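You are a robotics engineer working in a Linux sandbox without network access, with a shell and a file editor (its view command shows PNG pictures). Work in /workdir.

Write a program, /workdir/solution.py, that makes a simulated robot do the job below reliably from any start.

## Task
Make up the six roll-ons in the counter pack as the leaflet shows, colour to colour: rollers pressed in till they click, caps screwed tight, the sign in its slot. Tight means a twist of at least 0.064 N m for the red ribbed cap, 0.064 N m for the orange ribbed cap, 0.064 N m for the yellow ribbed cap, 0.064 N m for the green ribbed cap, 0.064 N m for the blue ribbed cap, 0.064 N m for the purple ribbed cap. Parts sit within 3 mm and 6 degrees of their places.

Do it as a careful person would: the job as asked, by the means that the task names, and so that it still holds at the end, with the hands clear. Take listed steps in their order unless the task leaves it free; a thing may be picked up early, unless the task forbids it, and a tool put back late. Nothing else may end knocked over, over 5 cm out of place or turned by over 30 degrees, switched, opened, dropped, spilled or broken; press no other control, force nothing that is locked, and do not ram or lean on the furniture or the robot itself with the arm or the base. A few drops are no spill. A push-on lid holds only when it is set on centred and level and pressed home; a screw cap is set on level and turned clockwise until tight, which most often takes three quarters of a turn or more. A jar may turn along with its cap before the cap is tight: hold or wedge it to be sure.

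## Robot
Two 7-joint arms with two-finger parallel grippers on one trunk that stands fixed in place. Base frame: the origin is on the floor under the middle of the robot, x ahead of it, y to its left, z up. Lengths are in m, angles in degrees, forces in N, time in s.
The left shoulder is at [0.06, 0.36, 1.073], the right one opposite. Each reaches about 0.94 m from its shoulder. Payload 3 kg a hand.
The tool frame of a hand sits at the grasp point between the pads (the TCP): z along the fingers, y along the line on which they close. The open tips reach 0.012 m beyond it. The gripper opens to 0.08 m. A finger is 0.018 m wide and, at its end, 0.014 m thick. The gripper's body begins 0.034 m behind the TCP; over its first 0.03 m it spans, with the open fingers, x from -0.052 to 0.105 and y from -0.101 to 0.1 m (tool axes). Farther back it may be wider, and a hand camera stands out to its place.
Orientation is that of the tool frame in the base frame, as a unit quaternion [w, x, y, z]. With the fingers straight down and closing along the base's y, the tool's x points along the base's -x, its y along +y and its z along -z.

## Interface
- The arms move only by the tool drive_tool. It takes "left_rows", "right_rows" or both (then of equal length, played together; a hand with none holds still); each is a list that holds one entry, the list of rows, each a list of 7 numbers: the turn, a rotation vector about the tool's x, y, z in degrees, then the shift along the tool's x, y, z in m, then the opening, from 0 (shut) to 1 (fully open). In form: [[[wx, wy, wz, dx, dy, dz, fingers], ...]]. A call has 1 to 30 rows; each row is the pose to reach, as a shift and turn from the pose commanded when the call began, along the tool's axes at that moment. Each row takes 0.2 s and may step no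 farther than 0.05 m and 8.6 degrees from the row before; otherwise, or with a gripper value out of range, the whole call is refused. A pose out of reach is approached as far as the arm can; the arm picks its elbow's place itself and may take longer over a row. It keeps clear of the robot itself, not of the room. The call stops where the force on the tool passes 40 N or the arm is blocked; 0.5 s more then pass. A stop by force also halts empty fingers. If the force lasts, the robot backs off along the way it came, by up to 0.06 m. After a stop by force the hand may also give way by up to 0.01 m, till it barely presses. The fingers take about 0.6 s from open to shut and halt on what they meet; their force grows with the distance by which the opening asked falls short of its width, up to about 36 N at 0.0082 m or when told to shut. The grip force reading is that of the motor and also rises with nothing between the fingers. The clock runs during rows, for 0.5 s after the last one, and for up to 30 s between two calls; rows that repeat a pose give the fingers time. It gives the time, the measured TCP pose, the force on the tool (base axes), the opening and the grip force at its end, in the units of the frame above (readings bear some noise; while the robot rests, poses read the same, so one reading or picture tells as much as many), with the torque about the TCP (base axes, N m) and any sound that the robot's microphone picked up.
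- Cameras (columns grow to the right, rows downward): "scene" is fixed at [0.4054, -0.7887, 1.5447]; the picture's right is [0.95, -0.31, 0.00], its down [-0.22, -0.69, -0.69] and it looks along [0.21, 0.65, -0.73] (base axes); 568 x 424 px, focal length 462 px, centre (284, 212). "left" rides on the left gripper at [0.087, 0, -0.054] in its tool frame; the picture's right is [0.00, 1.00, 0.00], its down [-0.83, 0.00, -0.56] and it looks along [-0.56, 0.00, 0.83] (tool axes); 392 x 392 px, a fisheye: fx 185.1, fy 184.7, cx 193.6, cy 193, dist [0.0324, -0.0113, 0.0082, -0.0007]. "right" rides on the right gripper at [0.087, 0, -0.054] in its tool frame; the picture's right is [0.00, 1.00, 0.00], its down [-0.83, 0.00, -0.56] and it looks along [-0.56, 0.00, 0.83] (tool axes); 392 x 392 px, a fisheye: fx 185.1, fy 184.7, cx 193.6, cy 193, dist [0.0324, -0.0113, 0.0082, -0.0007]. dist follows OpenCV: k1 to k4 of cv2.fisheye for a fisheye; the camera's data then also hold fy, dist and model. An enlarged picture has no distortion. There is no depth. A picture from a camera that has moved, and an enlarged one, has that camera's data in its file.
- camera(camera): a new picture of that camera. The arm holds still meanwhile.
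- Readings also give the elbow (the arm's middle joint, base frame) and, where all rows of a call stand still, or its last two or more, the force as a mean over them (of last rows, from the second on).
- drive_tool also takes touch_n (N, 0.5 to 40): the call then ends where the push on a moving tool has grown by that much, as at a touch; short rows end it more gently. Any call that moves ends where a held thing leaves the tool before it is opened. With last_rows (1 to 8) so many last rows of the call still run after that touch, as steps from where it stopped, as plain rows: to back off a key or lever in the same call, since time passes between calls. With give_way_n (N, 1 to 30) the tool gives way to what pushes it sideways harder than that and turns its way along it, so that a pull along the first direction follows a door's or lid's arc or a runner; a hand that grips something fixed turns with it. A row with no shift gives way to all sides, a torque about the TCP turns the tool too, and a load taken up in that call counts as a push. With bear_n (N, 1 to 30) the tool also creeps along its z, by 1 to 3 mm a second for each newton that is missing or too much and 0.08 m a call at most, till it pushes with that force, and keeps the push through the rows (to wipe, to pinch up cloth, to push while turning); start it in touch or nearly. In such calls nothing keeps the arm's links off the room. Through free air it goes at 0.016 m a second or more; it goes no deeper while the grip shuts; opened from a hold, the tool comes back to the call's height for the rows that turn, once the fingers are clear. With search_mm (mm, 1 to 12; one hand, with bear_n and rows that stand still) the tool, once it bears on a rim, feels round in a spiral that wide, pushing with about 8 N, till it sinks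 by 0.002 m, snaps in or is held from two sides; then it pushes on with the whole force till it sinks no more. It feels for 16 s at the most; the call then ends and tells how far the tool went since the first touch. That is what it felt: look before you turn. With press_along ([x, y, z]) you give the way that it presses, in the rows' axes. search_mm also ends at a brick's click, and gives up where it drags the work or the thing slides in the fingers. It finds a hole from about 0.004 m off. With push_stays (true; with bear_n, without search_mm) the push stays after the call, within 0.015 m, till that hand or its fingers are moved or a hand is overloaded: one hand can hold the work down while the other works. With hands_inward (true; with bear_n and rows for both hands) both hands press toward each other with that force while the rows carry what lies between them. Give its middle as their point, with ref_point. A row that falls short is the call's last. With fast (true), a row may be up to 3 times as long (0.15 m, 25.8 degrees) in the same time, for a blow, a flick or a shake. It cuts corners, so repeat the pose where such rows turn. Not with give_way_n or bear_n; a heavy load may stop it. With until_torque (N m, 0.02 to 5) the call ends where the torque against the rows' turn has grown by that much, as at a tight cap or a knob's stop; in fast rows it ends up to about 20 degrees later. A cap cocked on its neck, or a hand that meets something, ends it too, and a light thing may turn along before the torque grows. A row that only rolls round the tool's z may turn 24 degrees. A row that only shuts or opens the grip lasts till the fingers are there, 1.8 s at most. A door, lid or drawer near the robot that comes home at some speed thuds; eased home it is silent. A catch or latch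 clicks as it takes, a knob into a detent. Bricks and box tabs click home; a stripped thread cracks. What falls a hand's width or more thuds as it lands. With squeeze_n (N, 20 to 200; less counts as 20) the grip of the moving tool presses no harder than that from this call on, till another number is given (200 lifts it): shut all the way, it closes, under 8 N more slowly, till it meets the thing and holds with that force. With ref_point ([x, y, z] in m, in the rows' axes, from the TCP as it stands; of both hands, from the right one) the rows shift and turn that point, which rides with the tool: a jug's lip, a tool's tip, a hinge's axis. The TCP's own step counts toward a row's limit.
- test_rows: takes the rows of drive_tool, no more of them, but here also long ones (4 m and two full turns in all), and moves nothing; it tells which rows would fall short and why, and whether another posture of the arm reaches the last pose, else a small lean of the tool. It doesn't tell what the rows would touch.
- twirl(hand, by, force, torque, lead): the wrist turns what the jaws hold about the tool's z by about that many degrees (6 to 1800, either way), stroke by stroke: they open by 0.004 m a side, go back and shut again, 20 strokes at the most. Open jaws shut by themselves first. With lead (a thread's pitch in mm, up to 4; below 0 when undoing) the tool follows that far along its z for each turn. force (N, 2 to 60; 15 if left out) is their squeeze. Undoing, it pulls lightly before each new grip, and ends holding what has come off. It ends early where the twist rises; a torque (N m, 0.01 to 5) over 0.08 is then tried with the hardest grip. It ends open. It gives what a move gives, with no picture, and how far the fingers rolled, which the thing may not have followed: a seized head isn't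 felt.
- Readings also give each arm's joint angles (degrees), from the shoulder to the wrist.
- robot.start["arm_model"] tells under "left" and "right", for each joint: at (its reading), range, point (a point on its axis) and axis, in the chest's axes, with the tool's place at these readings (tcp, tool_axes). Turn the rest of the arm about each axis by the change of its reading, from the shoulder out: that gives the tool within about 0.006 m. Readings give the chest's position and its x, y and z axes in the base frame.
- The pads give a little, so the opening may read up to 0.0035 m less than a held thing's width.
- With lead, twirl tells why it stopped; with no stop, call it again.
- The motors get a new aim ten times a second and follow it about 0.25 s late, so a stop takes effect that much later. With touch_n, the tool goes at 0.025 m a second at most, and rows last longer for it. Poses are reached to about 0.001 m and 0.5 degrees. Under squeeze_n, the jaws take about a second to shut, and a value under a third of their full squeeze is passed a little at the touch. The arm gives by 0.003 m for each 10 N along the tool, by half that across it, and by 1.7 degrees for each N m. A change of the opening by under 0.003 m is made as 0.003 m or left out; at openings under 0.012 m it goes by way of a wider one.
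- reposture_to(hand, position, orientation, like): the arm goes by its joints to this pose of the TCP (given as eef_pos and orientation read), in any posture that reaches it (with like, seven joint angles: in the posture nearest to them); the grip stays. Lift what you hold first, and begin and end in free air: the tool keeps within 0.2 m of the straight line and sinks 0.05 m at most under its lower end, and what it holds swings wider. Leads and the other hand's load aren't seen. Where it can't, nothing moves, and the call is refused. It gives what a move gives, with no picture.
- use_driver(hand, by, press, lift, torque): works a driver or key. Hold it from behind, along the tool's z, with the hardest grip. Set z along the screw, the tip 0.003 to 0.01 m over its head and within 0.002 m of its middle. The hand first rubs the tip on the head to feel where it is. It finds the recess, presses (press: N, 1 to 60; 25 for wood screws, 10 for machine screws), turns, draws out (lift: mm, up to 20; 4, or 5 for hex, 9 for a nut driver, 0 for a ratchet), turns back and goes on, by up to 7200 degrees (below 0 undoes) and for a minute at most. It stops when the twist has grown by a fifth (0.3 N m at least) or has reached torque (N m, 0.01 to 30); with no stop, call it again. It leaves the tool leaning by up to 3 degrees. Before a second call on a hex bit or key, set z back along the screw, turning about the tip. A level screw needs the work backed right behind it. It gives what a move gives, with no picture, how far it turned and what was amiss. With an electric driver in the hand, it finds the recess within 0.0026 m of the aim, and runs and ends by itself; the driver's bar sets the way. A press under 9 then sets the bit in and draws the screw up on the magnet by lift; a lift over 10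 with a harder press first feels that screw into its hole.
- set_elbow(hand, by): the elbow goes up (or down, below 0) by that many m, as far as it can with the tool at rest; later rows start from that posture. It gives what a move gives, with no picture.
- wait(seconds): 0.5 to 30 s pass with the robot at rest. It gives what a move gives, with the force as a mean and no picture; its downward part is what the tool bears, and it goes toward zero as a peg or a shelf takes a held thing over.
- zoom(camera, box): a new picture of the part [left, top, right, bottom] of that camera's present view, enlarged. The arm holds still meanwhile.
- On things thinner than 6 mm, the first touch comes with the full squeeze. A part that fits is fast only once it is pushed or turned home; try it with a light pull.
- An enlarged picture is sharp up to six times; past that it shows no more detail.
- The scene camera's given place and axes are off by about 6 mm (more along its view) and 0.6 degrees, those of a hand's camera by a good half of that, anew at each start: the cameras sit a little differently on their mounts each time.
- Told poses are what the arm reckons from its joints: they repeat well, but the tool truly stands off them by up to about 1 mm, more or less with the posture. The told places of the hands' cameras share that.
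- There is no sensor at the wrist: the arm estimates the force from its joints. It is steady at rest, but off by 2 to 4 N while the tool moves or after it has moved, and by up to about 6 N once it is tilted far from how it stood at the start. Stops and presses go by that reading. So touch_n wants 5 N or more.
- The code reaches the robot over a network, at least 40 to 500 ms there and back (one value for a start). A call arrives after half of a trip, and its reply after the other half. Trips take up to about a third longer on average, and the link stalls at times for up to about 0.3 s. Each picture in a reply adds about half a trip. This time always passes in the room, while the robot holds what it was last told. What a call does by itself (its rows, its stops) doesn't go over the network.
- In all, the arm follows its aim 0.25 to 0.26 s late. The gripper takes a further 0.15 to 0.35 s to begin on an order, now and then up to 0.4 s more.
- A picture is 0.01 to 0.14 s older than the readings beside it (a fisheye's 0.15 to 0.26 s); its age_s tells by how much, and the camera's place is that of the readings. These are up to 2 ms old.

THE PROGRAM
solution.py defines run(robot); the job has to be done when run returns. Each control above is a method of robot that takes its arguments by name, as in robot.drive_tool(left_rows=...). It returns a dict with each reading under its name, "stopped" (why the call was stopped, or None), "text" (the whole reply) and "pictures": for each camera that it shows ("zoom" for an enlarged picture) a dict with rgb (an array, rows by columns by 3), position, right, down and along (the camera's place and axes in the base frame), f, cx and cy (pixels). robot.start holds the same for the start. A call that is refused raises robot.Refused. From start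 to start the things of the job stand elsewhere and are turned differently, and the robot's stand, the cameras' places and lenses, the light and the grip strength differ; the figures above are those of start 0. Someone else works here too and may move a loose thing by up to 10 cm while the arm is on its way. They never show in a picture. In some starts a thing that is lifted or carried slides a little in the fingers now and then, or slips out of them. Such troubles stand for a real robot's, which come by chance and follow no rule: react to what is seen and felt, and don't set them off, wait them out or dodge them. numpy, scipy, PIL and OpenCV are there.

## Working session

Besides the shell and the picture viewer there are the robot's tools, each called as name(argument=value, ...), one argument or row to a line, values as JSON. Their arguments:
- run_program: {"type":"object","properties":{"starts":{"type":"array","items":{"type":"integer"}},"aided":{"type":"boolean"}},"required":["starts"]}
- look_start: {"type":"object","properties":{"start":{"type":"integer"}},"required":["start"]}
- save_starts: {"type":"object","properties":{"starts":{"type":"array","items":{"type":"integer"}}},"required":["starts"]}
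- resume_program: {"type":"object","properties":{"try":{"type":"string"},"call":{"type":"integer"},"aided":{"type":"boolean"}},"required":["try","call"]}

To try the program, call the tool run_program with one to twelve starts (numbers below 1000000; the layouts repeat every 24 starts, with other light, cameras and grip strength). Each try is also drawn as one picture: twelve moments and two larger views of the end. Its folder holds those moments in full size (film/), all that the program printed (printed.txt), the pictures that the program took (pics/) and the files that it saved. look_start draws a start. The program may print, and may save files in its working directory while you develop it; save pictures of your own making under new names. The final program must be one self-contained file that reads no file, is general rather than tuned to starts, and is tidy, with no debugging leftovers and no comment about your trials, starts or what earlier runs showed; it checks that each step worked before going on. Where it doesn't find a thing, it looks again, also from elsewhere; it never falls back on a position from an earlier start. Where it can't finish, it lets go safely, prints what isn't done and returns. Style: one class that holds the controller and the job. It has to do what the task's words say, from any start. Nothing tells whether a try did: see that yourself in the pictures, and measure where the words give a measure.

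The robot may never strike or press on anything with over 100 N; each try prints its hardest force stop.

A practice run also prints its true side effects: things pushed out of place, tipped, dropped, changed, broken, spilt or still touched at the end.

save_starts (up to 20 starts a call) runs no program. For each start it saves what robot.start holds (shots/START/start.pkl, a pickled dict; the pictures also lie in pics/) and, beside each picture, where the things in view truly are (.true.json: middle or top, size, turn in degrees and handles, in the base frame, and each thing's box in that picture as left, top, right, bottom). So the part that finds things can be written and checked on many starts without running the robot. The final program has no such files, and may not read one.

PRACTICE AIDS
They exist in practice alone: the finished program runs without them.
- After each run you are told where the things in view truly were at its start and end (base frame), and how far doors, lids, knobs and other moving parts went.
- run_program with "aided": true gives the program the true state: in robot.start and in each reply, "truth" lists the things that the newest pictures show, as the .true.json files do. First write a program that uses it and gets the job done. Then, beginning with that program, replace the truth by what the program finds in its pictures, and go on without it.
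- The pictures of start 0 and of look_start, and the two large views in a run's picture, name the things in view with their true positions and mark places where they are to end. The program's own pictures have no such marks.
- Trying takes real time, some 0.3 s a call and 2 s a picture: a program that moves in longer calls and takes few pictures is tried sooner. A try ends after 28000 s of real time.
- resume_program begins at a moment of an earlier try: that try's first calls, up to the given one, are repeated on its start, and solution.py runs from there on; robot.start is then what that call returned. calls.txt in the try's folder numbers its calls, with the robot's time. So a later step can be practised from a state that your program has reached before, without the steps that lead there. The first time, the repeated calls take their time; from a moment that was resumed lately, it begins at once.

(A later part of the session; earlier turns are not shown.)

```bash
cd /workdir; sed -n 286,550p src/4_job.py
```

```text
    # Handling

    def pick(self, grasp):
        """Takes a part. Returns the way that it is held: "fetch" if the grip is not the one that was meant."""
        hand, part = grasp.hand, grasp.part
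        self.take_turn(hand)
        above = shifted(grasp.pose, max(skin(part)[:, 2].max() + 0.025 - grasp.pose.place[2], 0.03) * UP)
        self.travel(hand, above, grasp.width)
        self.arrive(hand, above)
        shot = self.look(hand, part.centre, SHAPES[part.kind].half + 0.015)
        marks, sign = core(part), self.room.sign
        if in_view(shot, marks, sign).mean() > 0.6 and coverage([shot], label_of(part), marks, sign) < 0.3:
            raise RuntimeError(f"the {part.kind} has moved")
        if self.touch(hand, grasp.pose, 8) > 4 * MM:
            raise RuntimeError(f"the fingers met something beside the {part.kind}")
        self.room.parts = [other for other in self.room.parts if other is not part]
        self.close_on(hand, grasp.held, *OPENINGS[part.kind]["fetch"])
        self.rise(hand, above.place[2])
        self.leave_edge(hand)
        least, most = OPENINGS[part.kind][grasp.way]
        return grasp.way if least * MM < self.opening(hand) < most * MM else "fetch"

    def leave_edge(self, hand):
        """Takes a load away from the table's edge while it is still low, if the way is free."""
        start = self.aim[hand]
        goal = shifted(start, [self.room.front + 0.14 - start.place[0], 0, 0])
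        if goal.place[0] > start.place[0] + 0.02 and ease(hand, goal) > 0.2:
            goal = at_least(goal, self.cruise_height(hand, goal))
            if goal.place[2] < start.place[2] + 0.025 and ease(hand, goal) > 0.2:
                self.travel(hand, goal)

    def attempt(self, step, grasp):
        """Does a step of a grasp. If it fails, other grasps are preferred from then on."""
        try:
            return step(grasp)
        except RuntimeError:
            self.failures.append(grasp.pose)
            raise

    def close_on(self, hand, held, least, most):
        """Shuts the fingers on a thing and checks its width."""
        width = self.width[hand]
        opening = self.grip(hand, 0)
        if not least * MM < opening < most * MM:
            self.grip(hand, width)
            raise RuntimeError(f"the grip on the {held.kind} reads {opening / MM:.1f} mm")
        self.held[hand] = altered(held, grip=opening)

    def release(self, hand, gap=5 * MM, rock=False):
        """Opens the fingers by a gap on each side. A cap that is seen to cling to one of them is gripped anew."""
        held, self.held[hand], width = self.held[hand], None, self.opening(hand) + 2 * gap
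        for tries_left in (3, 2, 1, 0):
            self.grip(hand, width)
            self.drive(hand, [self.aim[hand]] * 2 + (self.rocking(hand) if rock else []) + [self.aim[hand]] * 2)
            if not (tries_left and held and held.kind == "cap" and self.clings(hand, held, gap)):
                return
            self.grip(hand, 0)

    def rocking(self, hand):
        """Poses that rock the open hand both ways, where there is room: that pries off a part that clings."""
        middle, width, points, poses = self.aim[hand], self.width[hand], obstacles(self.room), []
        for angle in (ROCKING, -ROCKING):
            pose = Record(place=middle.place, axes=middle.axes @ turn("x", angle))
            if min(headroom(self.room, pose, width), clearance(hand, pose, width, points, hollow=True)) > MM:
                poses += [pose, pose, pose, middle]
        return poses

    def withdraw(self, hand, height):
        """Rises from a part that was let go, and shuts the fingers to be sure that it has not come along."""
        down = self.aim[hand]
        for _ in range(4):
            self.rise(hand, height)
            if self.grip(hand, 0) < 3 * MM:
                return
            self.touch(hand, down)
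            self.release(hand, rock=True)
        raise RuntimeError("a part clings to a finger")

    def clings(self, hand, held, gap):
        """Whether a part has followed one of the fingers as they opened."""
        pose = self.pose(hand)
        part = in_room(pose, held)
        places = core(part) + np.array([0, -gap, gap])[:, None, None] * pose.axes[:, 1]
        free, *aside = coverage([self.look(hand, part.centre, 0.03)], label_of(part), places, None)
        return max(aside) > free + 0.03

    def hand_over(self, giver):
        """The other hand takes the held part by its top."""
        taker, held, poses = OTHER[giver], self.held[giver], meeting(self.room)
        aside = {hand: np.array([0, 0.11 * side, 0]) for hand, side in SIDE.items()}
        self.travel(giver, shifted(poses[giver], aside[giver]))
        self.travel(taker, shifted(poses[taker], aside[taker]), 2 * SHAPES[held.kind].radius + 0.012)
        self.arrive(giver, poses[giver], 0.03)
        taken = taken_over(held)
        goal = carrying(taken, poses[taker].axes, placed(self.pose(giver), held.centre))
        ready = shifted(goal, -0.035 * goal.axes[:, 2])
        try:
            self.arrive(taker, ready, 0.03)
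            if self.touch(taker, goal) > 4 * MM:
                raise RuntimeError("the hands met")
            self.close_on(taker, taken, *OPENINGS[held.kind]["direct"])
            self.release(giver)
        finally:
            leaving = giver if self.held[taker] else taker
            back = shifted(self.aim[leaving], -0.05 * self.aim[leaving].axes[:, 2])
            self.go(leaving, back, 0.015)
            self.go(leaving, shifted(back, aside[leaving]))
            self.park(leaving)
        return taker

    def hole_for(self, part):
        if part.kind != "plug":
            return part.colour
        holes = [hole for hole in range(6) if ("plug", hole) not in self.done]
        return min(holes, key=lambda hole: placed(self.room.pack, HOLES[hole])[1], default=0)

    def set_down(self, hand):
        """Leaves the held part in the open, so that it can be taken in a better way."""
        held, room, options = self.held[hand], self.room, []
        hole = self.hole_for(held)
        self.take_turn(hand)
        for pose in islice(resting_places(hand, held, hole, self.aim[hand].place, room), 100):
            grasp = best_grasp(at_rest(in_room(pose, held), room), hole, room, fetch=False)
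            options.append((grasp.merit if grasp else -99, pose))
            if options[-1][0] > 0.5:
                break
        if not options:
            raise RuntimeError(f"there is no room to set the {held.kind} down")
        pose = max(options, key=lambda option: option[0])[1]
        self.travel(hand, shifted(pose, 0.012 * UP), linger=4)
        self.touch(hand, pose, 6)
        self.release(hand)
        self.withdraw(hand, max(pose.place[2] + 0.04, skin(in_room(pose, held))[:, 2].max() + 0.025))
        room.parts.append(at_rest(in_room(pose, held), room))

    def lay_sign_down(self):
        """Lays the held sign across the racks of the left tray."""
        held = self.held["left"]
        way = laying(self.room, held)
        if way is None:
            raise RuntimeError("there is no room to lay the sign down")
        arc = [shifted(pose, (way.held.place - held.place)[2] * pose.axes[:, 2]) for pose in way.arc[::-1]]
        self.take_turn("left")
        self.travel("left", shifted(arc[0], 0.02 * UP), linger=4)
        self.touch("left", arc[0], 5)
        self.held["left"] = None
        self.grip("left", way.width)
        self.drive("left", arc[:-1])
        self.go("left", way.ready, 0.005)

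    def free_hands(self):
        """Sets down what the hands hold and parks them."""
        for hand in sorted(SIDE, key=lambda hand: self.held[hand] is None):
            self.go(hand, self.aim[hand], linger=4)
            if self.held[hand]:
                self.lay_sign_down() if self.held[hand].kind == "sign" else self.set_down(hand)
            self.park(hand)

    def drag(self, hold, shift, thickness):
        """Grips a loose thing where it is that thick and draws it along."""
        hand = hold.hand
        self.take_turn(hand)
        self.travel(hand, shifted(hold.pose, 0.045 * UP), hold.width, linger=4)
        if self.touch(hand, hold.pose, 8) > 4 * MM:
            raise RuntimeError("the fingers met something beside their hold")
        self.close_on(hand, Record(kind="hold"), thickness / MM - 4, thickness / MM + 3)
        self.touch(hand, shifted(self.aim[hand], shift), 15, 2 * MM)
        self.release(hand, rock=True)
        self.withdraw(hand, hold.pose.place[2] + 0.05)

    def wipe(self, hold, shift, swing=0):
        """Presses the fingertips on a loose thing's top, draws it along and turns it by the swing."""
        hand = hold.hand
        self.take_turn(hand)
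        self.travel(hand, hold.pose, hold.width, linger=4)
        if self.touch(hand, shifted(hold.pose, -0.013 * UP)) < MM:
            raise RuntimeError("the fingertips met nothing")
        pressing = shifted(self.pose(hand), -12 * GIVE * UP)
        self.drive(hand, route(hand, self.aim[hand], pressing, 2 * MM))
        self.touch(hand, Record(place=pressing.place + shift, axes=turn("z", swing) @ pressing.axes), 15, 2 * MM)
        self.rise(hand, self.aim[hand].place[2] + 0.035)

    def slide_tray(self, side, shift):
        """Draws a tray along by one of its racks, and looks where everything is then."""
        hold = tray_hold(self.room, side, shift)
        if hold is None:
            raise RuntimeError("there is no hold on the tray")
        self.tray_homes.setdefault(side, self.room.trays[side].place)
        self.drag(hold, shift, 2 * FITTINGS[side][0][1])
        self.survey()

    def return_trays(self):
        """Slides the trays back to where they stood, as far as the way is free."""
        for side, home in self.tray_homes.items():
            for _ in range(3):
                tray = self.room.trays[side]
                points = obstacles(self.room, tray, *riders(self.room, side))
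                shifts = [share * (home - tray.place) for share in (1, 0.8, 0.6, 0.4)]
                shift = next((shift for shift in shifts if is_free(tray, TRAY_HALF, shift, points)), 0)
                if np.linalg.norm(shift) > 0.02:
                    self.slide_tray(side, shift)

    def pack_slide(self):
        """The hold and the shift that take the pack to where the hands work well on it, or None if it may stay.

        Once it is in use it is moved only if it must be.
        """
        if self.done and is_handy(self.room, 0, UPRIGHT_REACH):
            return None
        shift = pack_shift(self.room)
        length = np.linalg.norm(shift)
        if length < (0.035 if is_handy(self.room, 0, EASY_REACH + 0.008) else MM):
            return None
        shift = shift if self.done else shift / np.ceil(length / LONGEST_WIPE)
        hold = pack_hold(self.room, shift)
        return hold and (hold, shift)

    def slide_pack(self, hold, shift):
        self.drag(hold, shift, 2 * SHAPES["bottle"].radius) if self.done else self.wipe(hold, shift)
        self.room.pack = level_pose(*(self.room.pack.place + shift)[:2], self.room.pack.yaw, PACK_TOP)
        self.room.pack = self.seek_pack(hold.hand)

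    def bring_pack_near(self):
        start = self.room.pack
        for hold, shift in islice(iter(self.pack_slide, None), 7):
            self.slide_pack(hold, shift)
        if self.room.pack is not start:
            self.survey()

    # The job

    def put_in(self, hand, hole):
        """Sets the held part into or onto its place in the pack."""
        held = self.held[hand]
        kind, entry = held.kind, ENTRY[held.kind]
        for _ in range(3):
            axes = self.hover(hand, lambda: setting(hand, held, hole, self.room)).axes
            goal = carrying(held, axes, seated(self.room.pack, kind, hole).centre + PROUD[kind] * UP)
            self.arrive(hand, shifted(goal, (entry + 5 * MM) * UP))
            proud = self.lower_in(hand, goal, entry)
            if proud < -6 * MM:
                self.forget("bottle", hole)
                raise RuntimeError(f"the {kind} met nothing at the {COLOURS[hole]} hole")
            if proud < entry / 2:
                self.release(hand, rock=True)
                self.withdraw(hand, max(goal.place[2] + 0.03, TOP[kind] + 0.022))
                self.done.append((kind, hole))
                return
        raise RuntimeError(f"the {kind} does not go in")

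    def lower_in(self, hand, goal, entry):
        """Lowers the held part by touch, feeling round if it meets a rim. Returns how far above the goal it stops."""
        spare = 8 * MM
        deepest = shifted(goal, -spare * UP)
        if self.touch(hand, deepest) > spare + entry / 2:
            self.bear(hand, 10, 2, search_mm=4, press_along=(-UP @ goal.axes).tolist())
            self.touch(hand, shifted(self.aim[hand], (deepest.place[2] - self.aim[hand].place[2]) * UP))
        return self.pose(hand).place[2] - goal.place[2]

    def over_hole(self, hand, hole, height):
        """The upright pose of the hand over a hole, at the yaw that it has."""
        return Record(place=placed(self.room.pack, HOLES[hole]) * (1 - UP) + height * UP,
                      axes=tool_axes(attitude(hand, self.aim[hand])[1]))

    def feel_top(self, hand, kind, hole):
```

```bash
cd /workdir; sed -n 140,200p runs/064_start11/log.txt; grep -n "^ *\(69[0-9]\|70[0-9]\)" runs/064_start11/calls.txt | cut -c1-400; ls runs/064_start11
```

```text
  touch [650] short 4.8 z 755.4 F[1.2 0.5 0.8]
  touch [653] short 6.5 z 755.1 F[ 5.9  3.3 10.2]
  wiped F [ 5.9  3.3 10.2] [673.7 263.  755.1]
  wiped left [-70.   0.   0.] (np.int64(0),)
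*[654 t1541 c267 q27,20] take_sign
[654 t1541 c267 q27,20] recover_sign
  inspected [671.9 262.9 741.4] lean 90 top to -73 err [ 0.1  0.1 -0.4] 90
[659 t1554 c271 q48,20] slide_sign
[659 t1554 c271 q48,20] wipe  [-70.   0.   0.] 
  touch [662] short 4.9 z 755.3 F[ 1.4 -0.1  0.4]
  touch [665] short 6.4 z 755.0 F[ 4.9  1.  12.5]
  wiped F [ 4.9  1.  12.5] [604.7 262.4 755. ]
  wiped left [-70.   0.   0.] (np.int64(0),)
*[666 t1580 c271 q13,20] take_sign
[666 t1580 c271 q13,20] recover_sign
  inspected [603.  262.9 741.4] lean 90 top to -73 err [ 0.   0.1 -0.4] 90
[671 t1593 c275 q16,20] slide_sign
[671 t1593 c275 q16,20] wipe  [-61.   0.   0.] 
  touch [674] short 5.0 z 755.4 F[ 0.  -0.1  1.2]
  touch [677] short 7.0 z 755.0 F[ 4.9 -0.6 12.5]
  wiped F [ 4.9 -0.6 12.5] [545.8 263.1 755. ]
  wiped left [-61.   0.   0.] (np.int64(0),)
*[678 t1618 c275 q-10,20] take_sign
[678 t1618 c275 q-10,20] recover_sign
  inspected [542.7 263.2 741.6] lean 91 top to -73 err [ 0.3  0.8 -0.6] 90
[683 t1631 c278 q-13,20] pinch_sign 
  touch [689] short 0.8 z 741.1 F[ 0.7 -0.5  1. ]
  grip 2.4 F[ 0.4 -1.  -0.3]
  pinched edge 1 lean 48 plan [30.  0. 63.] held True
[693 t1660 c278 q-70,20] gauge_sign
  gauged [570.9 150.  940.5] lean 90 top to -0 err [-1.9  0.  -0.5] 90
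  in hand [29.2 -0.  59.3] [-1.  0. -0.]
[699 t1679 c278 q-60,18] lay_sign_down
  touch [702] short 1.5 z 877.5 F[ 3.2  2.  -0.4]
! hard stop 704 stopped in row 13 (left hand): the force on the tool passed 
   [704] stopped in row 13 (left hand): the force on the tool passed its limit at 60 N (the readings are from after the stop); the commanded pose is now the measured one
[705 t1727 c341 q-38,18] survey
  survey pack err [-0.2  0.2] -0.4 sign True c0:85 c4:79 c3:78 c2:75 c5:72 c1:71 p:60 p:56 p:56 p:52 p:51 p:50 mount [ 0.2 -2.6  0.1 -1.  -0.1 -0. ] [-0.7 -3.9  0.4  0.2  0.   0. ]
  surveyed [581.5 465.9 769.7] lean 89 top to -179 err [ 1.5  0.1 -0.7] 90
*[767 t1817 c389 q-1,49] take_sign
[767 t1817 c389 q-1,49] recover_sign
  inspected [581.7 466.2 769.7] lean 89 top to -180 err [ 1.3 -0.2 -0.7] 90
[774 t1870 c392 q-22,-1] pinch_sign 
  touch [780] short 0.3 z 775.2 F[-0.5  0.8  0. ]
  grip 2.1 F[ 1.7  0.6 -1. ]
  pinched edge 0 lean 47 plan [30.   0.  59.5] held True
[784 t1901 c392 q-78,-1] gauge_sign
  gauged [571.2 150.2 939. ] lean 1 top to -169 err [-1.2 -0.2 -1. ] 0
  in hand [28.3  0.  60.5] [ 0. -0. -1.]
! -> ok in 613 s
Trace uise_height(hand, goal)
  File "solution.py", line 1400, in cruise_height
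    first, last = at_least(start, height), at_least(goal, height)
                                           ~~~~~~~~^^^^^^^^^^^^^^
  File "solution.py", line 723, in at_least
    return shifted(pose, max(height - pose.place[2], 0) * UP)
                                      ^^^^^^^^^^
AttributeError: 'NoneType' object has no attribute 'place'

END 790 calls t 1921.3 cpu 393 done 6 fast 6 sign False
690:690 1653.1 s drive_tool
691:691 1657.4 s drive_tool
692:692 1658.6 s drive_tool
693:693 1659.8 s drive_tool
694:694 1665.5 s drive_tool
695:695 1670.0 s drive_tool
696:696 1670.5 s zoom
697:697 1675.2 s drive_tool
698:698 1675.6 s zoom
699:699 1679.3 s drive_tool
700:700 1716.2 s drive_tool
701:701 1717.3 s drive_tool
702:702 1719.9 s drive_tool
703:703 1721.4 s drive_tool
704:704 1725.0 s drive_tool
705:705 1727.4 s drive_tool
706:706 1730.0 s drive_tool
707:707 1736.9 s drive_tool
708:708 1738.9 s drive_tool
709:709 1739.3 s zoom
calls.txt
film
film.png
log.txt
pics
printed.txt
shots.pkl
solution.py
states.pkl
```

```bash
cd /workdir; sed -n 330,624p src/3_plan.py
```

```text
           for share in np.linspace(0, 1, 14)]
    lifted = Record(place=hinge + raised @ [-offset, 0, half], axes=raised @ flat.T @ sign.axes)
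    return Record(edge=edge, pose=arc[0], ready=shifted(arc[0], 0.035 * raised[:, 2]), arc=arc, width=span + 5 * MM,
                  held=sign_in_hand(arc[-1], lifted))


def pinches(room, sign):
    """(merit, pinch) of the ways in which the left hand can take a sign that lies or leans so."""
    front = room.front - 0.012
    brink = lattice([front], np.arange(*room.sides, 4 * MM), TABLE - np.array([0, 6, 12]) * MM)
    points = np.vstack([obstacles(room, room.sign), brink])
    points = points[np.linalg.norm(points - sign.place, axis=1) < 0.45]

    def room_left(pose, width):
        corners = placed(pose, hand_corners(width))
        floor = floor_under(room, corners)
        above = (corners[..., 2] - floor)[(corners[..., 0] > front) | (floor > TABLE)].min(initial=1)
        return min(above, clearance("left", pose, width, points, hollow=True))

    for edge, offset, yaw in product(range(4), (0.03, -0.03, 0.015, -0.015, 0, 0.045, -0.045, 0.06, -0.06), (0, 180)):
        for slant, depth in product((0, 15, 30, 42, 50, 55, 60), np.array([24, 16, 10, 7]) * MM):
            way = pinch(sign, edge, offset, slant, depth, yaw)
            if way.pose.axes[2, 2] > -0.66 or abs(offset) > SIGN_HALF[2 * (edge % 2)] - 0.01:
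                continue
            stations = [way.pose, way.ready, *way.arc[4::4]]
            comfort = min(ease("left", pose) for pose in stations)
            if comfort > 0.15 and all(room_left(pose, way.width) > 1.5 * MM for pose in stations):
                merit = min(comfort, 0.5) + depth / (8 * MM) - slant / 15 - abs(abs(offset) - 0.025) / 0.03
                yield merit + 3 * (edge == 0) - discredit(way.pose.place, way.pose.axes, room.failures), way
                break


def laying(room, held):
    """The pinch that, run backward, lays the held sign across the empty racks with its top edge free to be taken."""
    tray, options = room.trays["left"], []
    for x, y, yaw in lattice((-0.035, -0.02), (0, 0.025, -0.025), range(0, 360, 90)):
        sign = Record(place=placed(tray, np.array([x, y, FITTINGS["left"][0][3] + SIGN_HALF[1]])),
                      axes=tray.axes @ turn("z", yaw) @ turn("x", -90))
        ways = list(pinches(room, sign))
        then = max((merit for merit, way in ways if way.edge == 0), default=-9)
        options += [(merit + 2 * then - 100 * abs(way.held.place[0] - held.place[0]), way)
                    for merit, way in ways if way.held.axes[:, 2] @ held.axes[:, 2] > 0.8]
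    return best_of(options)


def sign_slide(room):
    """The hold, shift and turn that take a lying sign on its way to jut over the table's front edge, or None."""
    sign, points, half = room.sign, obstacles(room, room.sign), SIGN_HALF[::2] - 9 * MM
    in_way = points[(points - sign.place) @ upper_face(sign) > MM]
    holds = [(-pitch / 15, Record(place=sign.place + 0.022 * UP, axes=tool_axes(yaw, pitch)), 0.04)
             for yaw, pitch in lattice(range(0, 360, 30), (0, -15, -30))]
    yaw, forward = heading(sign.axes[:, 0]), np.array([room.front + 0.03 - sign.place[0], 0, 0])
    for swing, y in product(sorted((0, -yaw % 90, -yaw % 90 - 90), key=abs), sorted(range(-30, 31), key=abs)):
        flat, aside = level_pose(*sign.place[:2], yaw + swing, 0), np.array([0, y / 100, 0])
        if is_free(flat, half, aside, in_way) and is_free(shifted(flat, aside), half, forward, in_way):
            shift = aside if y or abs(swing) > 4 else forward
            shift = shift / max(np.linalg.norm(shift) / LONGEST_WIPE, 1)
            hold = best_hold(holds, shift, points, points)
            if hold and (np.linalg.norm(shift) > 5 * MM or abs(swing) > 4):
                return hold, shift, np.clip(swing, -30, 30)


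def resting_pitches(held):
    """The tool's pitches at which a held part, once let go, stands upright or comes to lie."""
    if abs(held.axis[1]) > 0.5:
        return [0]
    pitches = []
    for offset, tolerance in ((0, 0), (90, 35), (-90, 35)):
        wanted = wrapped(upright_pitch(held) + offset)
        pitch = np.clip(wanted, -50, 28)
        if abs(pitch - wanted) <= tolerance:
            pitches.append(pitch)
    return sorted(pitches, key=abs) or [0]


def resting_places(hand, held, hole, start, room):
    """Poses, likeliest first, from which a held part can be left in the open, ready to be taken for its hole."""
    points, pitches, width = obstacles(room), resting_pitches(held), 2 * abs(skin(held)[:, 1]).max() + 0.012
    stands = (tool_axes(0, pitches[0]) @ held.axis)[2] > 0.9
    takers = [side if stands else OTHER[side] for side in SIDE if setting(side, taken_over(held), hole, room)]
    spots = lattice(np.arange(room.front + 0.05, 0.8, 0.02), np.arange(-0.5, 0.55, 0.02), [TABLE])
    spots[:, 2] = floor_under(room, spots)
    space = KDTree(points[:, :2]).query(spots[:, :2])[0] - SHAPES[held.kind].half
    away = np.maximum(reach(hand, spots), np.min([reach(side, spots) for side in takers or [hand]], 0))
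    cost = (np.linalg.norm(spots - start, axis=1) + 10 * np.maximum(0.035 - space, 0) + 9 * (space < 0.004)
            + 12 * np.maximum(away - 0.75, 0) + 8 * np.maximum(room.front + 0.07 - spots[:, 0], 0))
    for _ in range(16):
        spot = spots[cost.argmin()]
        cost[np.linalg.norm(spots - spot, axis=1) < 0.035] += 0.3
        for pitch in pitches:
            down = -tool_axes(0, pitch)[2]
            height = max((skin(held) @ down).max(), (hand_corners(width) @ down).max() + 1.5 * MM) - held.centre @ down
            yield from settings(hand, held, spot + height * UP, pitch, room, points, width)[::2]


def is_free(pose, half, shift, points):
    """Whether a level thing can slide by a shift without closing in on any of the points."""
    points = local(pose, points[points[:, 2] < PACK_TOP])[:, :2]
    needed = np.minimum(box_distance(points, half) - MM, 0.012)
    steps = (shift @ pose.axes)[:2] * np.linspace(0, 1, 15)[1:, None, None]
    return (box_distance(points - steps, half) > needed).all()


def crowding(room, holes):
    """By how much something tall stands within the sweep of a hand that turns a cap over one of these holes."""
    points = obstacles(room)
    tall = points[(points[:, 2] > 0.845) & (points[:, 2] < 0.95), :2]
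    return np.maximum(HAND_SWEEP - KDTree(tall).query(holes[..., :2])[0], 0).max(-1)


def work_spots(pack):
    return placed(pack, np.vstack([HOLES, SLOT]))


def is_handy(room, shift, limit):
    """Whether the pack, after a shift, is within a reach of the left hand and leaves room to turn the caps."""
    spots = work_spots(room.pack) + shift
    return reach("left", spots).max() < limit and crowding(room, spots[:6]) < 0.008


def can_slide(room, shift, points):
    """Whether the pack can slide by a shift, and stays on the table."""
    corners = placed(room.pack, lattice((-1, 1), (-1, 1), [0]) * PACK_HALF)
    stays = shift[0] >= 0 or corners[:, 0].min() + shift[0] > room.front + 0.005
    return stays and is_free(room.pack, PACK_HALF[:2], shift, points)


def pack_shift(room):
    """The short, free slide after which the left hand reaches all of the pack, and the right hand most of it."""
    shifts = lattice(np.arange(-24, 7), np.arange(-20, 21), [0]) / 100
    spots = work_spots(room.pack) + shifts[:, None]
    far = {hand: np.maximum(reach(hand, spots) - EASY_REACH, 0) for hand in SIDE}
    cost = (np.linalg.norm(shifts, axis=1) + 30 * far["left"].max(1) + 3 * far["right"][:, :6].max(1)
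            + 20 * crowding(room, spots[:, :6]))
    points = obstacles(room, room.pack)
    return next(shift for shift in shifts[np.argsort(cost)] if can_slide(room, shift, points))


def pack_dodges(room):
    """The holds and shifts that take the pack a little aside and leave it handy."""
    points = obstacles(room, room.pack)
    for shift in np.vstack([0.025 * circle(8), 0.05 * circle(8)]):
        if is_handy(room, shift, UPRIGHT_REACH) and can_slide(room, shift, points):
            hold = pack_hold(room, shift)
            if hold:
                yield hold, shift


def riders(room, side):
    """What stands on a tray."""
    things = [(part, part.centre) for part in room.parts] + ([(room.sign, room.sign.place)] if room.sign else [])
    return [thing for thing, place in things if (abs(local(room.trays[side], place))[:2] < TRAY_HALF).all()]


def after_slide(room, side, shift):
    """The room as it will be once a tray has slid, and its parts in their old order."""
    moved = riders(room, side)
    parts = [altered(part, centre=part.centre + shift * any(part is other for other in moved)) for part in room.parts]
    sign = shifted(room.sign, shift) if any(room.sign is other for other in moved) else room.sign
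    trays = {**room.trays, side: shifted(room.trays[side], shift)}
    return altered(room, parts=parts, sign=sign, trays=trays)


def tray_shifts(room, side):
    """Slides of a tray that a hand can make: toward the robot, to either side, and away."""
    tray, holes = room.trays[side], placed(room.pack, HOLES)
    points = obstacles(room, tray, *riders(room, side))

    def is_feasible(shift):
        return (tray.place[0] + shift[0] > room.front + 0.07 and is_free(tray, TRAY_HALF, shift, points)
                and crowding(after_slide(room, side, shift), holes) <= crowding(room, holes)
                and tray_hold(room, side, shift) is not None)

    toward = lattice((-0.09, -0.07, -0.05), (0, 0.03, -0.03))
    for choices in (toward, [(0, 0.04)], [(0, -0.04)], [(0.04, 0)], [(0, 0.12), (0, 0.08)], [(0, -0.12), (0, -0.08)]):
        yield from islice(filter(is_feasible, (tray.axes @ [x, y, 0] for x, y in choices)), 1)


def best_hold(holds, shift, points, fixed):
    """Of (cost, pose, width) the best in which a hand can take hold of a thing and follow it through a slide."""
    options = [(min(ease(hand, pose), ease(hand, shifted(pose, shift))), cost, hand, pose, width)
               for hand in SIDE for cost, pose, width in holds]
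    for comfort, _, hand, pose, width in sorted(options, key=lambda option: option[1] - option[0]):
        if comfort > 0.2 and clearance(hand, pose, width, points, hollow=True) > 3.5 * MM and all(
                clearance(hand, shifted(pose, share * shift), width, fixed) > 4 * MM for share in (0.5, 1)):
            return Record(hand=hand, pose=pose, width=width)


def tray_hold(room, side, shift):
    """A grip across one of a tray's racks."""
    tray, holds = room.trays[side], []
    for x, half_x, half_y, top in FITTINGS[side][:2]:
        for y, yaw, pitch in lattice(np.linspace(-1, 1, 15) * (half_y - 0.012), (90, -90), (0, -15)):
            place = placed(tray, np.array([x, y, max(top - 0.002, TRAY_FLOOR + 0.015) - pitch * 1e-4]))
            pose = Record(place=place, axes=tray.axes @ tool_axes(yaw, pitch))
            holds.append((8 * abs(y) - pitch / 15, pose, 2 * half_x + 0.012))
    return best_hold(holds, shift, obstacles(room), obstacles(room, tray, *riders(room, side)))


def pack_hold(room, shift):
    """A grip on a bottle in the pack or, while that is empty, both open fingertips just above its top."""
    spots = [(0, -0.011, 90), (0, 0.037, 90), (-0.031, -0.005, 0), (0.031, -0.005, 0),
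             (-0.04, -0.011, 90), (0.04, -0.011, 90), (-0.084, 0, 0), (0.084, 0, 0)]
    height, width = 0.019, PRESS_WIDTH
    if room.done:
        spots = [(*HOLES[hole, :2], yaw) for kind, hole in room.done if kind == "bottle" for yaw in range(0, 180, 30)]
        height, width = 0.031, 0.033
    holds = [(5 * np.hypot(x, y) + abs(pitch) / 15,
              Record(place=placed(room.pack, np.array([x, y, height])),
                     axes=room.pack.axes @ tool_axes(yaw + way, pitch)), width)
             for x, y, yaw in spots for way, pitch in lattice((0, 180), (0, -15, 15, -30))]
    return best_hold(holds, shift, obstacles(room), obstacles(room, room.pack))


def unhidden(eye, points, parts):
    """Which points no part hides from the eye."""
    rays = points[:, None] + np.arange(0, 0.1, 0.004)[:, None] * unit(eye - points)[:, None]
    return np.all([part_distance(part, rays).min(1) > 1.5 * MM for part in parts] + [np.ones(len(points))], 0)


def camera_pose(eye, point):
    """The tool's pose at which its camera looks from the eye straight at a point."""
    ray = unit(point - eye)
    axes = tool_axes(heading(ray), np.degrees(np.arccos(-ray[2])) - CAMERA_TILT)
    return Record(place=eye - axes @ CAMERA_PLACE, axes=axes)


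def viewpoints(hand, point, distances, tilts, points):
    """Poses in free air from which the hand's camera looks at a point."""
    for yaw, tilt in lattice(range(0, 360, 20), tilts):
        for distance in distances:
            back = turn("z", yaw) @ turn("y", -tilt) @ UP
            pose = camera_pose(point + distance * back, point)
            if ease(hand, pose) > 0.25 and pose.place[2] > 0.85 and clearance(hand, pose, 0.08, points) > 0.02:
                yield Record(pose=pose, eye=point + distance * back, back=back, yaw=yaw, tilt=tilt)
                break


def spread_out(views, count):
    """So many of the views, as unlike in yaw and tilt as they can be."""
    marks = np.array([np.r_[unit(view.back[:2]), view.tilt / 45] for view in views])
    chosen = [0]
    for _ in range(count - 1):
        chosen.append(np.linalg.norm(marks[:, None] - marks[chosen], axis=-1).min(1).argmax())
    return [views[index] for index in chosen]


def view_pair(hand, part, room, grasp):
    """Two clear views of a part from well apart; one shows an end of it, the last is near the grasp."""
    views = list(viewpoints(hand, part.centre, (0.24, 0.3), (15, 30, 45), obstacles(room)))
    others = [other for other in room.parts if 0 < np.linalg.norm(other.centre - part.centre) < 0.12]
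    others += [seated(room.pack, *entry) for entry in room.done if entry[0] == "bottle"]
    marks = skin(part)[::10]
    for view in views:
        clear = unhidden(view.eye, marks, others)
        if room.sign:
            clear &= ~behind_sign(view.eye, marks, room.sign)
        to_top = marks + (view.eye - marks) * np.maximum(PACK_TOP - marks[:, 2:], 0) / (view.eye[2] - marks[:, 2:])
        clear &= box_distance(local(room.pack, to_top)[:, :2], PACK_HALF[:2]) > 2 * MM
        view.merit = 6 * clear.mean() - abs(attitude(hand, view.pose)[1] - attitude(hand, grasp)[1]) / 600
        view.end_on = min(abs(view.back @ part.axis), 0.6) * (part.kind == "cap")

    def merit(pair):
        first, last = pair
        apart = min(np.linalg.norm(first.back - last.back), 0.8)
        return first.merit + 1.5 * last.merit + 3 * apart + 3 * max(first.end_on, last.end_on)

    return [view.pose for view in max(permutations(views, 2), key=merit, default=[])]


def meeting(room):
    """The poses of both hands for a hand-over, each leaning 45 degrees, low and away from the pack and the edge."""
    points = obstacles(room)
    spots = lattice(np.arange(room.front + 0.08, 0.8, 0.02), np.arange(-0.24, 0.25, 0.02), np.arange(0.82, 0.95, 0.02))
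    off_pack = box_distance(local(room.pack, spots)[:, :2], PACK_HALF[:2])
    cost = (spots[:, 2] + 2 * np.maximum(0.04 - off_pack, 0) + 0.3 * np.maximum(0.1 - off_pack, 0)
            + 0.4 * np.maximum(room.front + 0.18 - spots[:, 0], 0) + 0.05 * abs(spots[:, 1]))
    for spot in spots[np.argsort(cost)]:
        poses = {hand: Record(place=spot, axes=tool_axes(-90 * side, 45)) for hand, side in SIDE.items()}
        sweep = [(hand, shifted(pose, [0, SIDE[hand] * back, 0])) for hand, pose in poses.items()
                 for back in (0, 0.03, 0.06, 0.09)]
        if all(ease(hand, pose) > 0.3 and clearance(hand, pose, 0.04, points) > 0.02 for hand, pose in sweep):
            return poses
    raise RuntimeError("there is no room for a hand-over")


def route(hand, start, goal, step):
    """The poses on the straight way to a goal, the wrist turning the way that its range allows."""
    (lean, yaw), (last_lean, last_yaw) = attitude(hand, start), attitude(hand, goal)
    degrees = abs(last_yaw - yaw) + 1.1 * np.degrees(np.linalg.norm(last_lean - lean))
    count = int(max(np.linalg.norm(goal.place - start.place) / step, degrees / 8.2)) + 1
    return [Record(place=start.place + share * (goal.place - start.place),
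                   axes=Rotation.from_rotvec(lean + share * (last_lean - lean)).as_matrix()
                   @ tool_axes(yaw + share * (last_yaw - yaw)))
            for share in np.arange(1, count + 1) / count]
```

```bash
cd /workdir; sed -n 268,336p src/3_plan.py; grep -n "FITTINGS\|SIGN_HALF\|TRAY_" src/1_head.py; cat dev/rep.py; cat dev/m_sign.py; cat dev/m_sign2.py
```

```text
def straightened(sign):
    """The sign stood upright about its foot, where its holder has play to both sides."""
    return Record(place=sign.place + (SIGN_HALF[2] - 0.007) * (UP - sign.axes[:, 2]),
                  axes=turn("z", heading(sign.axes[:, 0])))


def in_holder(room):
    """Whether the sign stands upright on the left tray."""
    return room.sign.axes[2, 2] > 0.97 and any(thing is room.sign for thing in riders(room, "left"))


def sign_in_hand(pose, sign):
    """The sign in the tool's frame, centred between the fingers; its leading end is the one nearer to them."""
    return Record(kind="sign", colour=None, place=local(pose, sign.place) * [1, 0, 1], axes=pose.axes.T @ sign.axes,
                  end=np.copysign(1, local(sign, pose.place)[0]))


def slotting_holds(pose, sign, pack):
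    """(merit, the sign in the hand) for each of its faces that the left hand can bring to the front of the pack."""
    for facing in (1, -1):
        held = sign_in_hand(pose, altered(sign, axes=sign.axes @ np.diag([facing, facing, 1])))
        stations = [pose] + [sign_setting(held, pack, 0, 0, 0, slant) for slant in (0, SIGN_SLANT)]
        merit = min(ease("left", station) for station in stations)
        if merit > 0.15:
            yield merit + facing, held


def best_of(options):
    """Of (merit, thing) the thing with the highest merit, or None."""
    return max(options, key=lambda option: option[0], default=(0, None))[1]


def sign_grasp(room):
    """The left hand's best hold on the top of the standing sign, near one end, from which it also reaches the slot."""
    options, points = [], obstacles(room, room.sign)
    for yaw, end in lattice((0, 180), (1, -1)):
        pose, upright = (Record(place=placed(sign, np.array([0.03 * end, 0, SIGN_HALF[2] - 0.014])),
                                axes=sign.axes @ tool_axes(yaw)) for sign in (room.sign, straightened(room.sign)))
        if clearance("left", pose, 0.016, points) > 4 * MM:
            options += [(merit, Record(pose=pose, upright=upright, held=held))
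                        for merit, held in slotting_holds(pose, room.sign, room.pack)]
    return best_of(options)


def upper_face(sign):
    """The direction in which the upper face of a fallen sign looks."""
    return np.copysign(1, sign.axes[2, 1]) * sign.axes[:, 1]


def pinch(sign, edge, offset, slant, depth, yaw):
    """How the hand takes a fallen sign by an edge, counted in quarter turns from the top one.

    One finger reaches so deep under the edge, at a slant. The fingers shut, and along the arc
    the sign swings up about its far edge till it lies flat between them.
    """
    normal, outward = upper_face(sign), sign.axes @ turn("y", 90 * edge) @ UP
    flat = np.column_stack([np.cross(normal, outward), normal, outward])
    half, raised = abs(outward @ sign.axes) @ SIGN_HALF, flat @ turn("x", -slant)
    span = (2 * SIGN_HALF[1] + depth * np.sin(np.radians(slant))) / np.cos(np.radians(slant))
    hinge = sign.place + flat @ [offset, -SIGN_HALF[1], -half]
    arc = [Record(place=hinge + flat @ turn("x", -share * slant) @ (2 * half * UP)
                  + raised @ [0, (1 - share) * span / 2, FINGERTIP - depth], axes=raised @ tool_axes(yaw))
           for share in np.linspace(0, 1, 14)]
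    lifted = Record(place=hinge + raised @ [-offset, 0, half], axes=raised @ flat.T @ sign.axes)
    return Record(edge=edge, pose=arc[0], ready=shifted(arc[0], 0.035 * raised[:, 2]), arc=arc, width=span + 5 * MM,
                  held=sign_in_hand(arc[-1], lifted))


def pinches(room, sign):
31:SIGN_HALF = np.array([75, 1.5, 57.5]) * MM
35:TRAY_HALF, TRAY_FLOOR, TRAY_RIM = np.array([140, 130]) * MM, 0.746, 0.750
36:FITTINGS = {"left": [(0.014, 0.017, 0.095, 0.766), (-0.051, 0.017, 0.095, 0.766), (0.095, 0.012, 0.085, 0.762)],
71:SIGN_PLAY = np.vstack([np.eye(6)[[0, 1, 5]], [0, -SIGN_HALF[2] / LEVER, 0, 1, 0, 0]])  # It slides, turns and leans.
"""offline replay helpers: state(run,call), shots(run,ids)"""
from off import *
import json
def rd(run): return (glob.glob(f'/workdir/runs/{run}') or glob.glob(f'/workdir/runs/{run}*'))[0]
def states(run):
    f=open(rd(run)+'/states.pkl','rb'); S={}
    while True:
        try: k,v=pickle.load(f); S.setdefault(k,v)
        except EOFError: return S
def shots(run,calls=None,st=None):
    f=open(rd(run)+'/shots.pkl','rb'); L=[]; files=sorted(glob.glob(rd(run)+'/pics/*zoom.png'),key=lambda f:int(f.split('/')[-1].split('_')[0]))
    while True:
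        try: L.append(pickle.load(f))
        except EOFError: break
    out=[]
    for (n,d,m,w,T),fn in zip(L,files[-len(L):]):
        if calls is None or n in calls:
            p=Record(**d); p.rgb=cv2.imread(fn)[:,:,::-1].copy(); p.n=n; p.truth=T
            develop(p,*((m,w) if st is None else (st['mount'][p.hand],st['white'][p.hand]))); out.append(p)
    return out
def show(P,parts=(),size=300,labels=True,cols=4):
    ims=[]
    for p in P:
        a=p.rgb[:,:,::-1].copy()
        for q in parts:
            for u in project(p,outline(q,p.eye) if hasattr(q,'kind') else q)[0]: cv2.circle(a,tuple(map(int,u)),1,(255,0,255),-1)
        cv2.putText(a,str(p.n),(2,14),0,.5,(255,255,0)); ims.append(a)
        if labels: ims.append(PAL[p.labels])
    from sheet import sheet; sheet(ims,cols=min(cols,len(ims)),size=size)
def true_sign(job):
    T = [t for t in job.robot.truth if 'sign' in t['name']]
    return T[0] if T else None
def tell(job, what, sign):
    t = true_sign(job)
    if sign is None: print('!', what, 'none; true', t and (np.array(t['centre']) * 1e3, t['tilt'], t['yaw'])); return
    print('!' * LOUD + '  ' + what, sign.place * 1e3, 'lean %.0f top to %.0f' % (np.degrees(np.arccos(sign.axes[2, 2])), heading(sign.axes[:, 2])), 'err', t and (np.array(t['centre']) - sign.place) * 1e3, t and t['tilt'])
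def wrap(name, after):
    inner = getattr(Dbg, name)
    def f(s, *a):
        try: return inner(s, *a)
        finally: after(s, *a)
    setattr(Dbg, name, f)
def held_sign(s):
    h, t = s.held['left'], s.pose('left'); return h and Record(place=placed(t, h.place), axes=t.axes @ h.axes)
WATCH = [False]
wrap('survey', lambda s: WATCH[0] and tell(s, 'surveyed', s.room.sign))
wrap('inspect_sign', lambda s, *a: tell(s, 'inspected', s.room.sign))
wrap('gauge_sign', lambda s: (tell(s, 'gauged', held_sign(s)), s.held['left'] and print('!' * LOUD + '  in hand', s.held['left'].place * 1e3, s.held['left'].axes[:, 2].round(2))))
wrap('pinch_sign', lambda s, w: print('!' * LOUD + '  pinched edge', w.edge, 'lean %.0f' % np.degrees(np.arccos(-w.pose.axes[2, 2])), 'plan', w.held.place * 1e3, 'held', bool(s.held['left'])))
def drop(job, share):
    held = job.held['left']
    goal = sign_setting(held, job.room.pack, 0, 0, -0.02, 0); goal = at_least(shifted(goal, 0.05 * UP), 0.885)
    if np.linalg.norm(job.aim['left'].place - SHOWING) < .05:
        job.travel('left', carry_start[0])
    carry_start[0] = job.aim['left']
    height = job.cruise_height('left', goal); job.rise('left', height)
    way = route('left', job.aim['left'], at_least(goal, height), 0.01)
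    job.go('left', way[min(int(share * len(way)), len(way) - 1)])
    if share > 1: job.go('left', sign_setting(held, job.room.pack, -.005, 0, -.005, SIGN_SLANT) if share > 1.5 else goal)
    job.held['left'] = None; job.grip('left', 0.012); job.drive('left', [job.aim['left']] * 5); job.rise('left', 1.0)
carry_start = [None]
def recover(job, final):
    for _ in range(3):
        try:
            job.setbacks = 0; job.free_hands(); job.survey()
            for _ in range(14):
                if job.sign_in or (job.held['left'] and not final): return True
                job.slot_sign() if job.held['left'] else job.take_sign()
        except (RuntimeError, job.robot.Refused) as e: print('Setback', job.robot.n, e)
def drops(job, shares, until=1e9):
    WATCH[0] = True
    while not job.held['left']: job.take_sign()
    for i, share in enumerate(shares):
        final = i == len(shares) - 1 or job.robot.t > until
        drop(job, share); print('! DROP', share, job.robot.n); t = job.robot.t
        ok = recover(job, final); print('! ->', 'ok' if ok else 'FAILED', 'in %.0f s' % (job.robot.t - t), 'slotted' * job.sign_in)
        if not ok or job.sign_in: return
def seed(job):
    job.robot.camera(camera='scene'); t = true_sign(job); c = np.array(t['centre']); fits = []
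    job.room.sign = Record(place=c, axes=turn('z', t['yaw']) @ turn('x', -90))
    views = spread_out(list(viewpoints('left', c, (0.3,), (15, 30), obstacles(job.room))), 2); shots = []
    for v in views: job.travel('left', v.pose, FULL_OPENING, linger=8); shots.append(job.look('left', c, .11))
    for flip, s in product((0, 180), (t['tilt'],)):
        fits.append(fit_sign(Record(place=c, axes=turn('z', t['yaw'] + flip) @ turn('x', -s)), shots, np.eye(6)))
    job.room.sign, q = max(fits, key=lambda f: f[1]); tell(job, 'seeded q%.2f' % q, job.room.sign)
def state(job, tag):
    t = true_sign(job); p = job.pose('left')
    print('!', tag, 'tcp', p.place * 1e3, 'op %.0f' % (job.opening('left') * 1e3), 'F', np.array(job.readings['left_force']), 'sign', np.array(t['centre']) * 1e3, t['tilt'], t['yaw'])
def topple(job, x, y, top, z=.76):
    """Lets the held sign fall over from its bottom edge at (x, y), toward the heading top."""
    held = job.held['left']; options = []
    for flip in (0, 180):
        axes = turn('z', top) @ turn('y', 20) @ turn('z', 90 + flip); a = axes @ held.axes.T
        pose = Record(place=np.array([x, y, z]) + SIGN_HALF[2] * axes[:, 2] - a @ held.place, axes=a); options.append((ease('left', pose), pose))
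    job.travel('left', best_of(options), linger=3)
    job.held['left'] = None; job.grip('left', 0.05); job.rise('left', 1.0)
```

```bash
cd /workdir; ls runs/064_start11/film; cat runs/064_start11/printed.txt | tail -20 | cut -c1-300; grep -n "hard stop" runs/06[0-4]*/log.txt | cut -c1-200; grep -c "lay_sign_down" runs/06[0-4]*/log.txt
```

```text
00_0s.png
01_44s.png
02_108s.png
03_164s.png
04_300s.png
05_419s.png
06_687s.png
07_964s.png
08_1190s.png
09_1396s.png
10_1727s.png
11_1922s.png
! TOPPLE 554
! hard stop 704 stopped in row 13 (left hand): the force on the tool passed 
! -> ok in 613 s
Trace uise_height(hand, goal)
  File "solution.py", line 1400, in cruise_height
    first, last = at_least(start, height), at_least(goal, height)
                                           ~~~~~~~~^^^^^^^^^^^^^^
  File "solution.py", line 723, in at_least
    return shifted(pose, max(height - pose.place[2], 0) * UP)
                                      ^^^^^^^^^^
AttributeError: 'NoneType' object has no attribute 'place'

END 790 calls t 1921.3 cpu 393 done 6 fast 6 sign False
runs/064_start11/log.txt:174:! hard stop 704 stopped in row 13 (left hand): the force on the tool passed 
runs/060_start48/log.txt:1
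runs/061_start48/log.txt:0
runs/062_start48/log.txt:0
runs/063_start0/log.txt:0
runs/063_start11/log.txt:0
runs/063_start15/log.txt:0
runs/063_start17/log.txt:0
runs/063_start19/log.txt:0
runs/063_start23/log.txt:1
runs/063_start3/log.txt:1
runs/063_start5/log.txt:1
runs/063_start7/log.txt:0
runs/063_start9/log.txt:0
runs/064_start11/log.txt:1
runs/064_start17/log.txt:0
runs/064_start19/log.txt:1
runs/064_start3/log.txt:0
runs/064_start5/log.txt:0
runs/064_start7/log.txt:0
```

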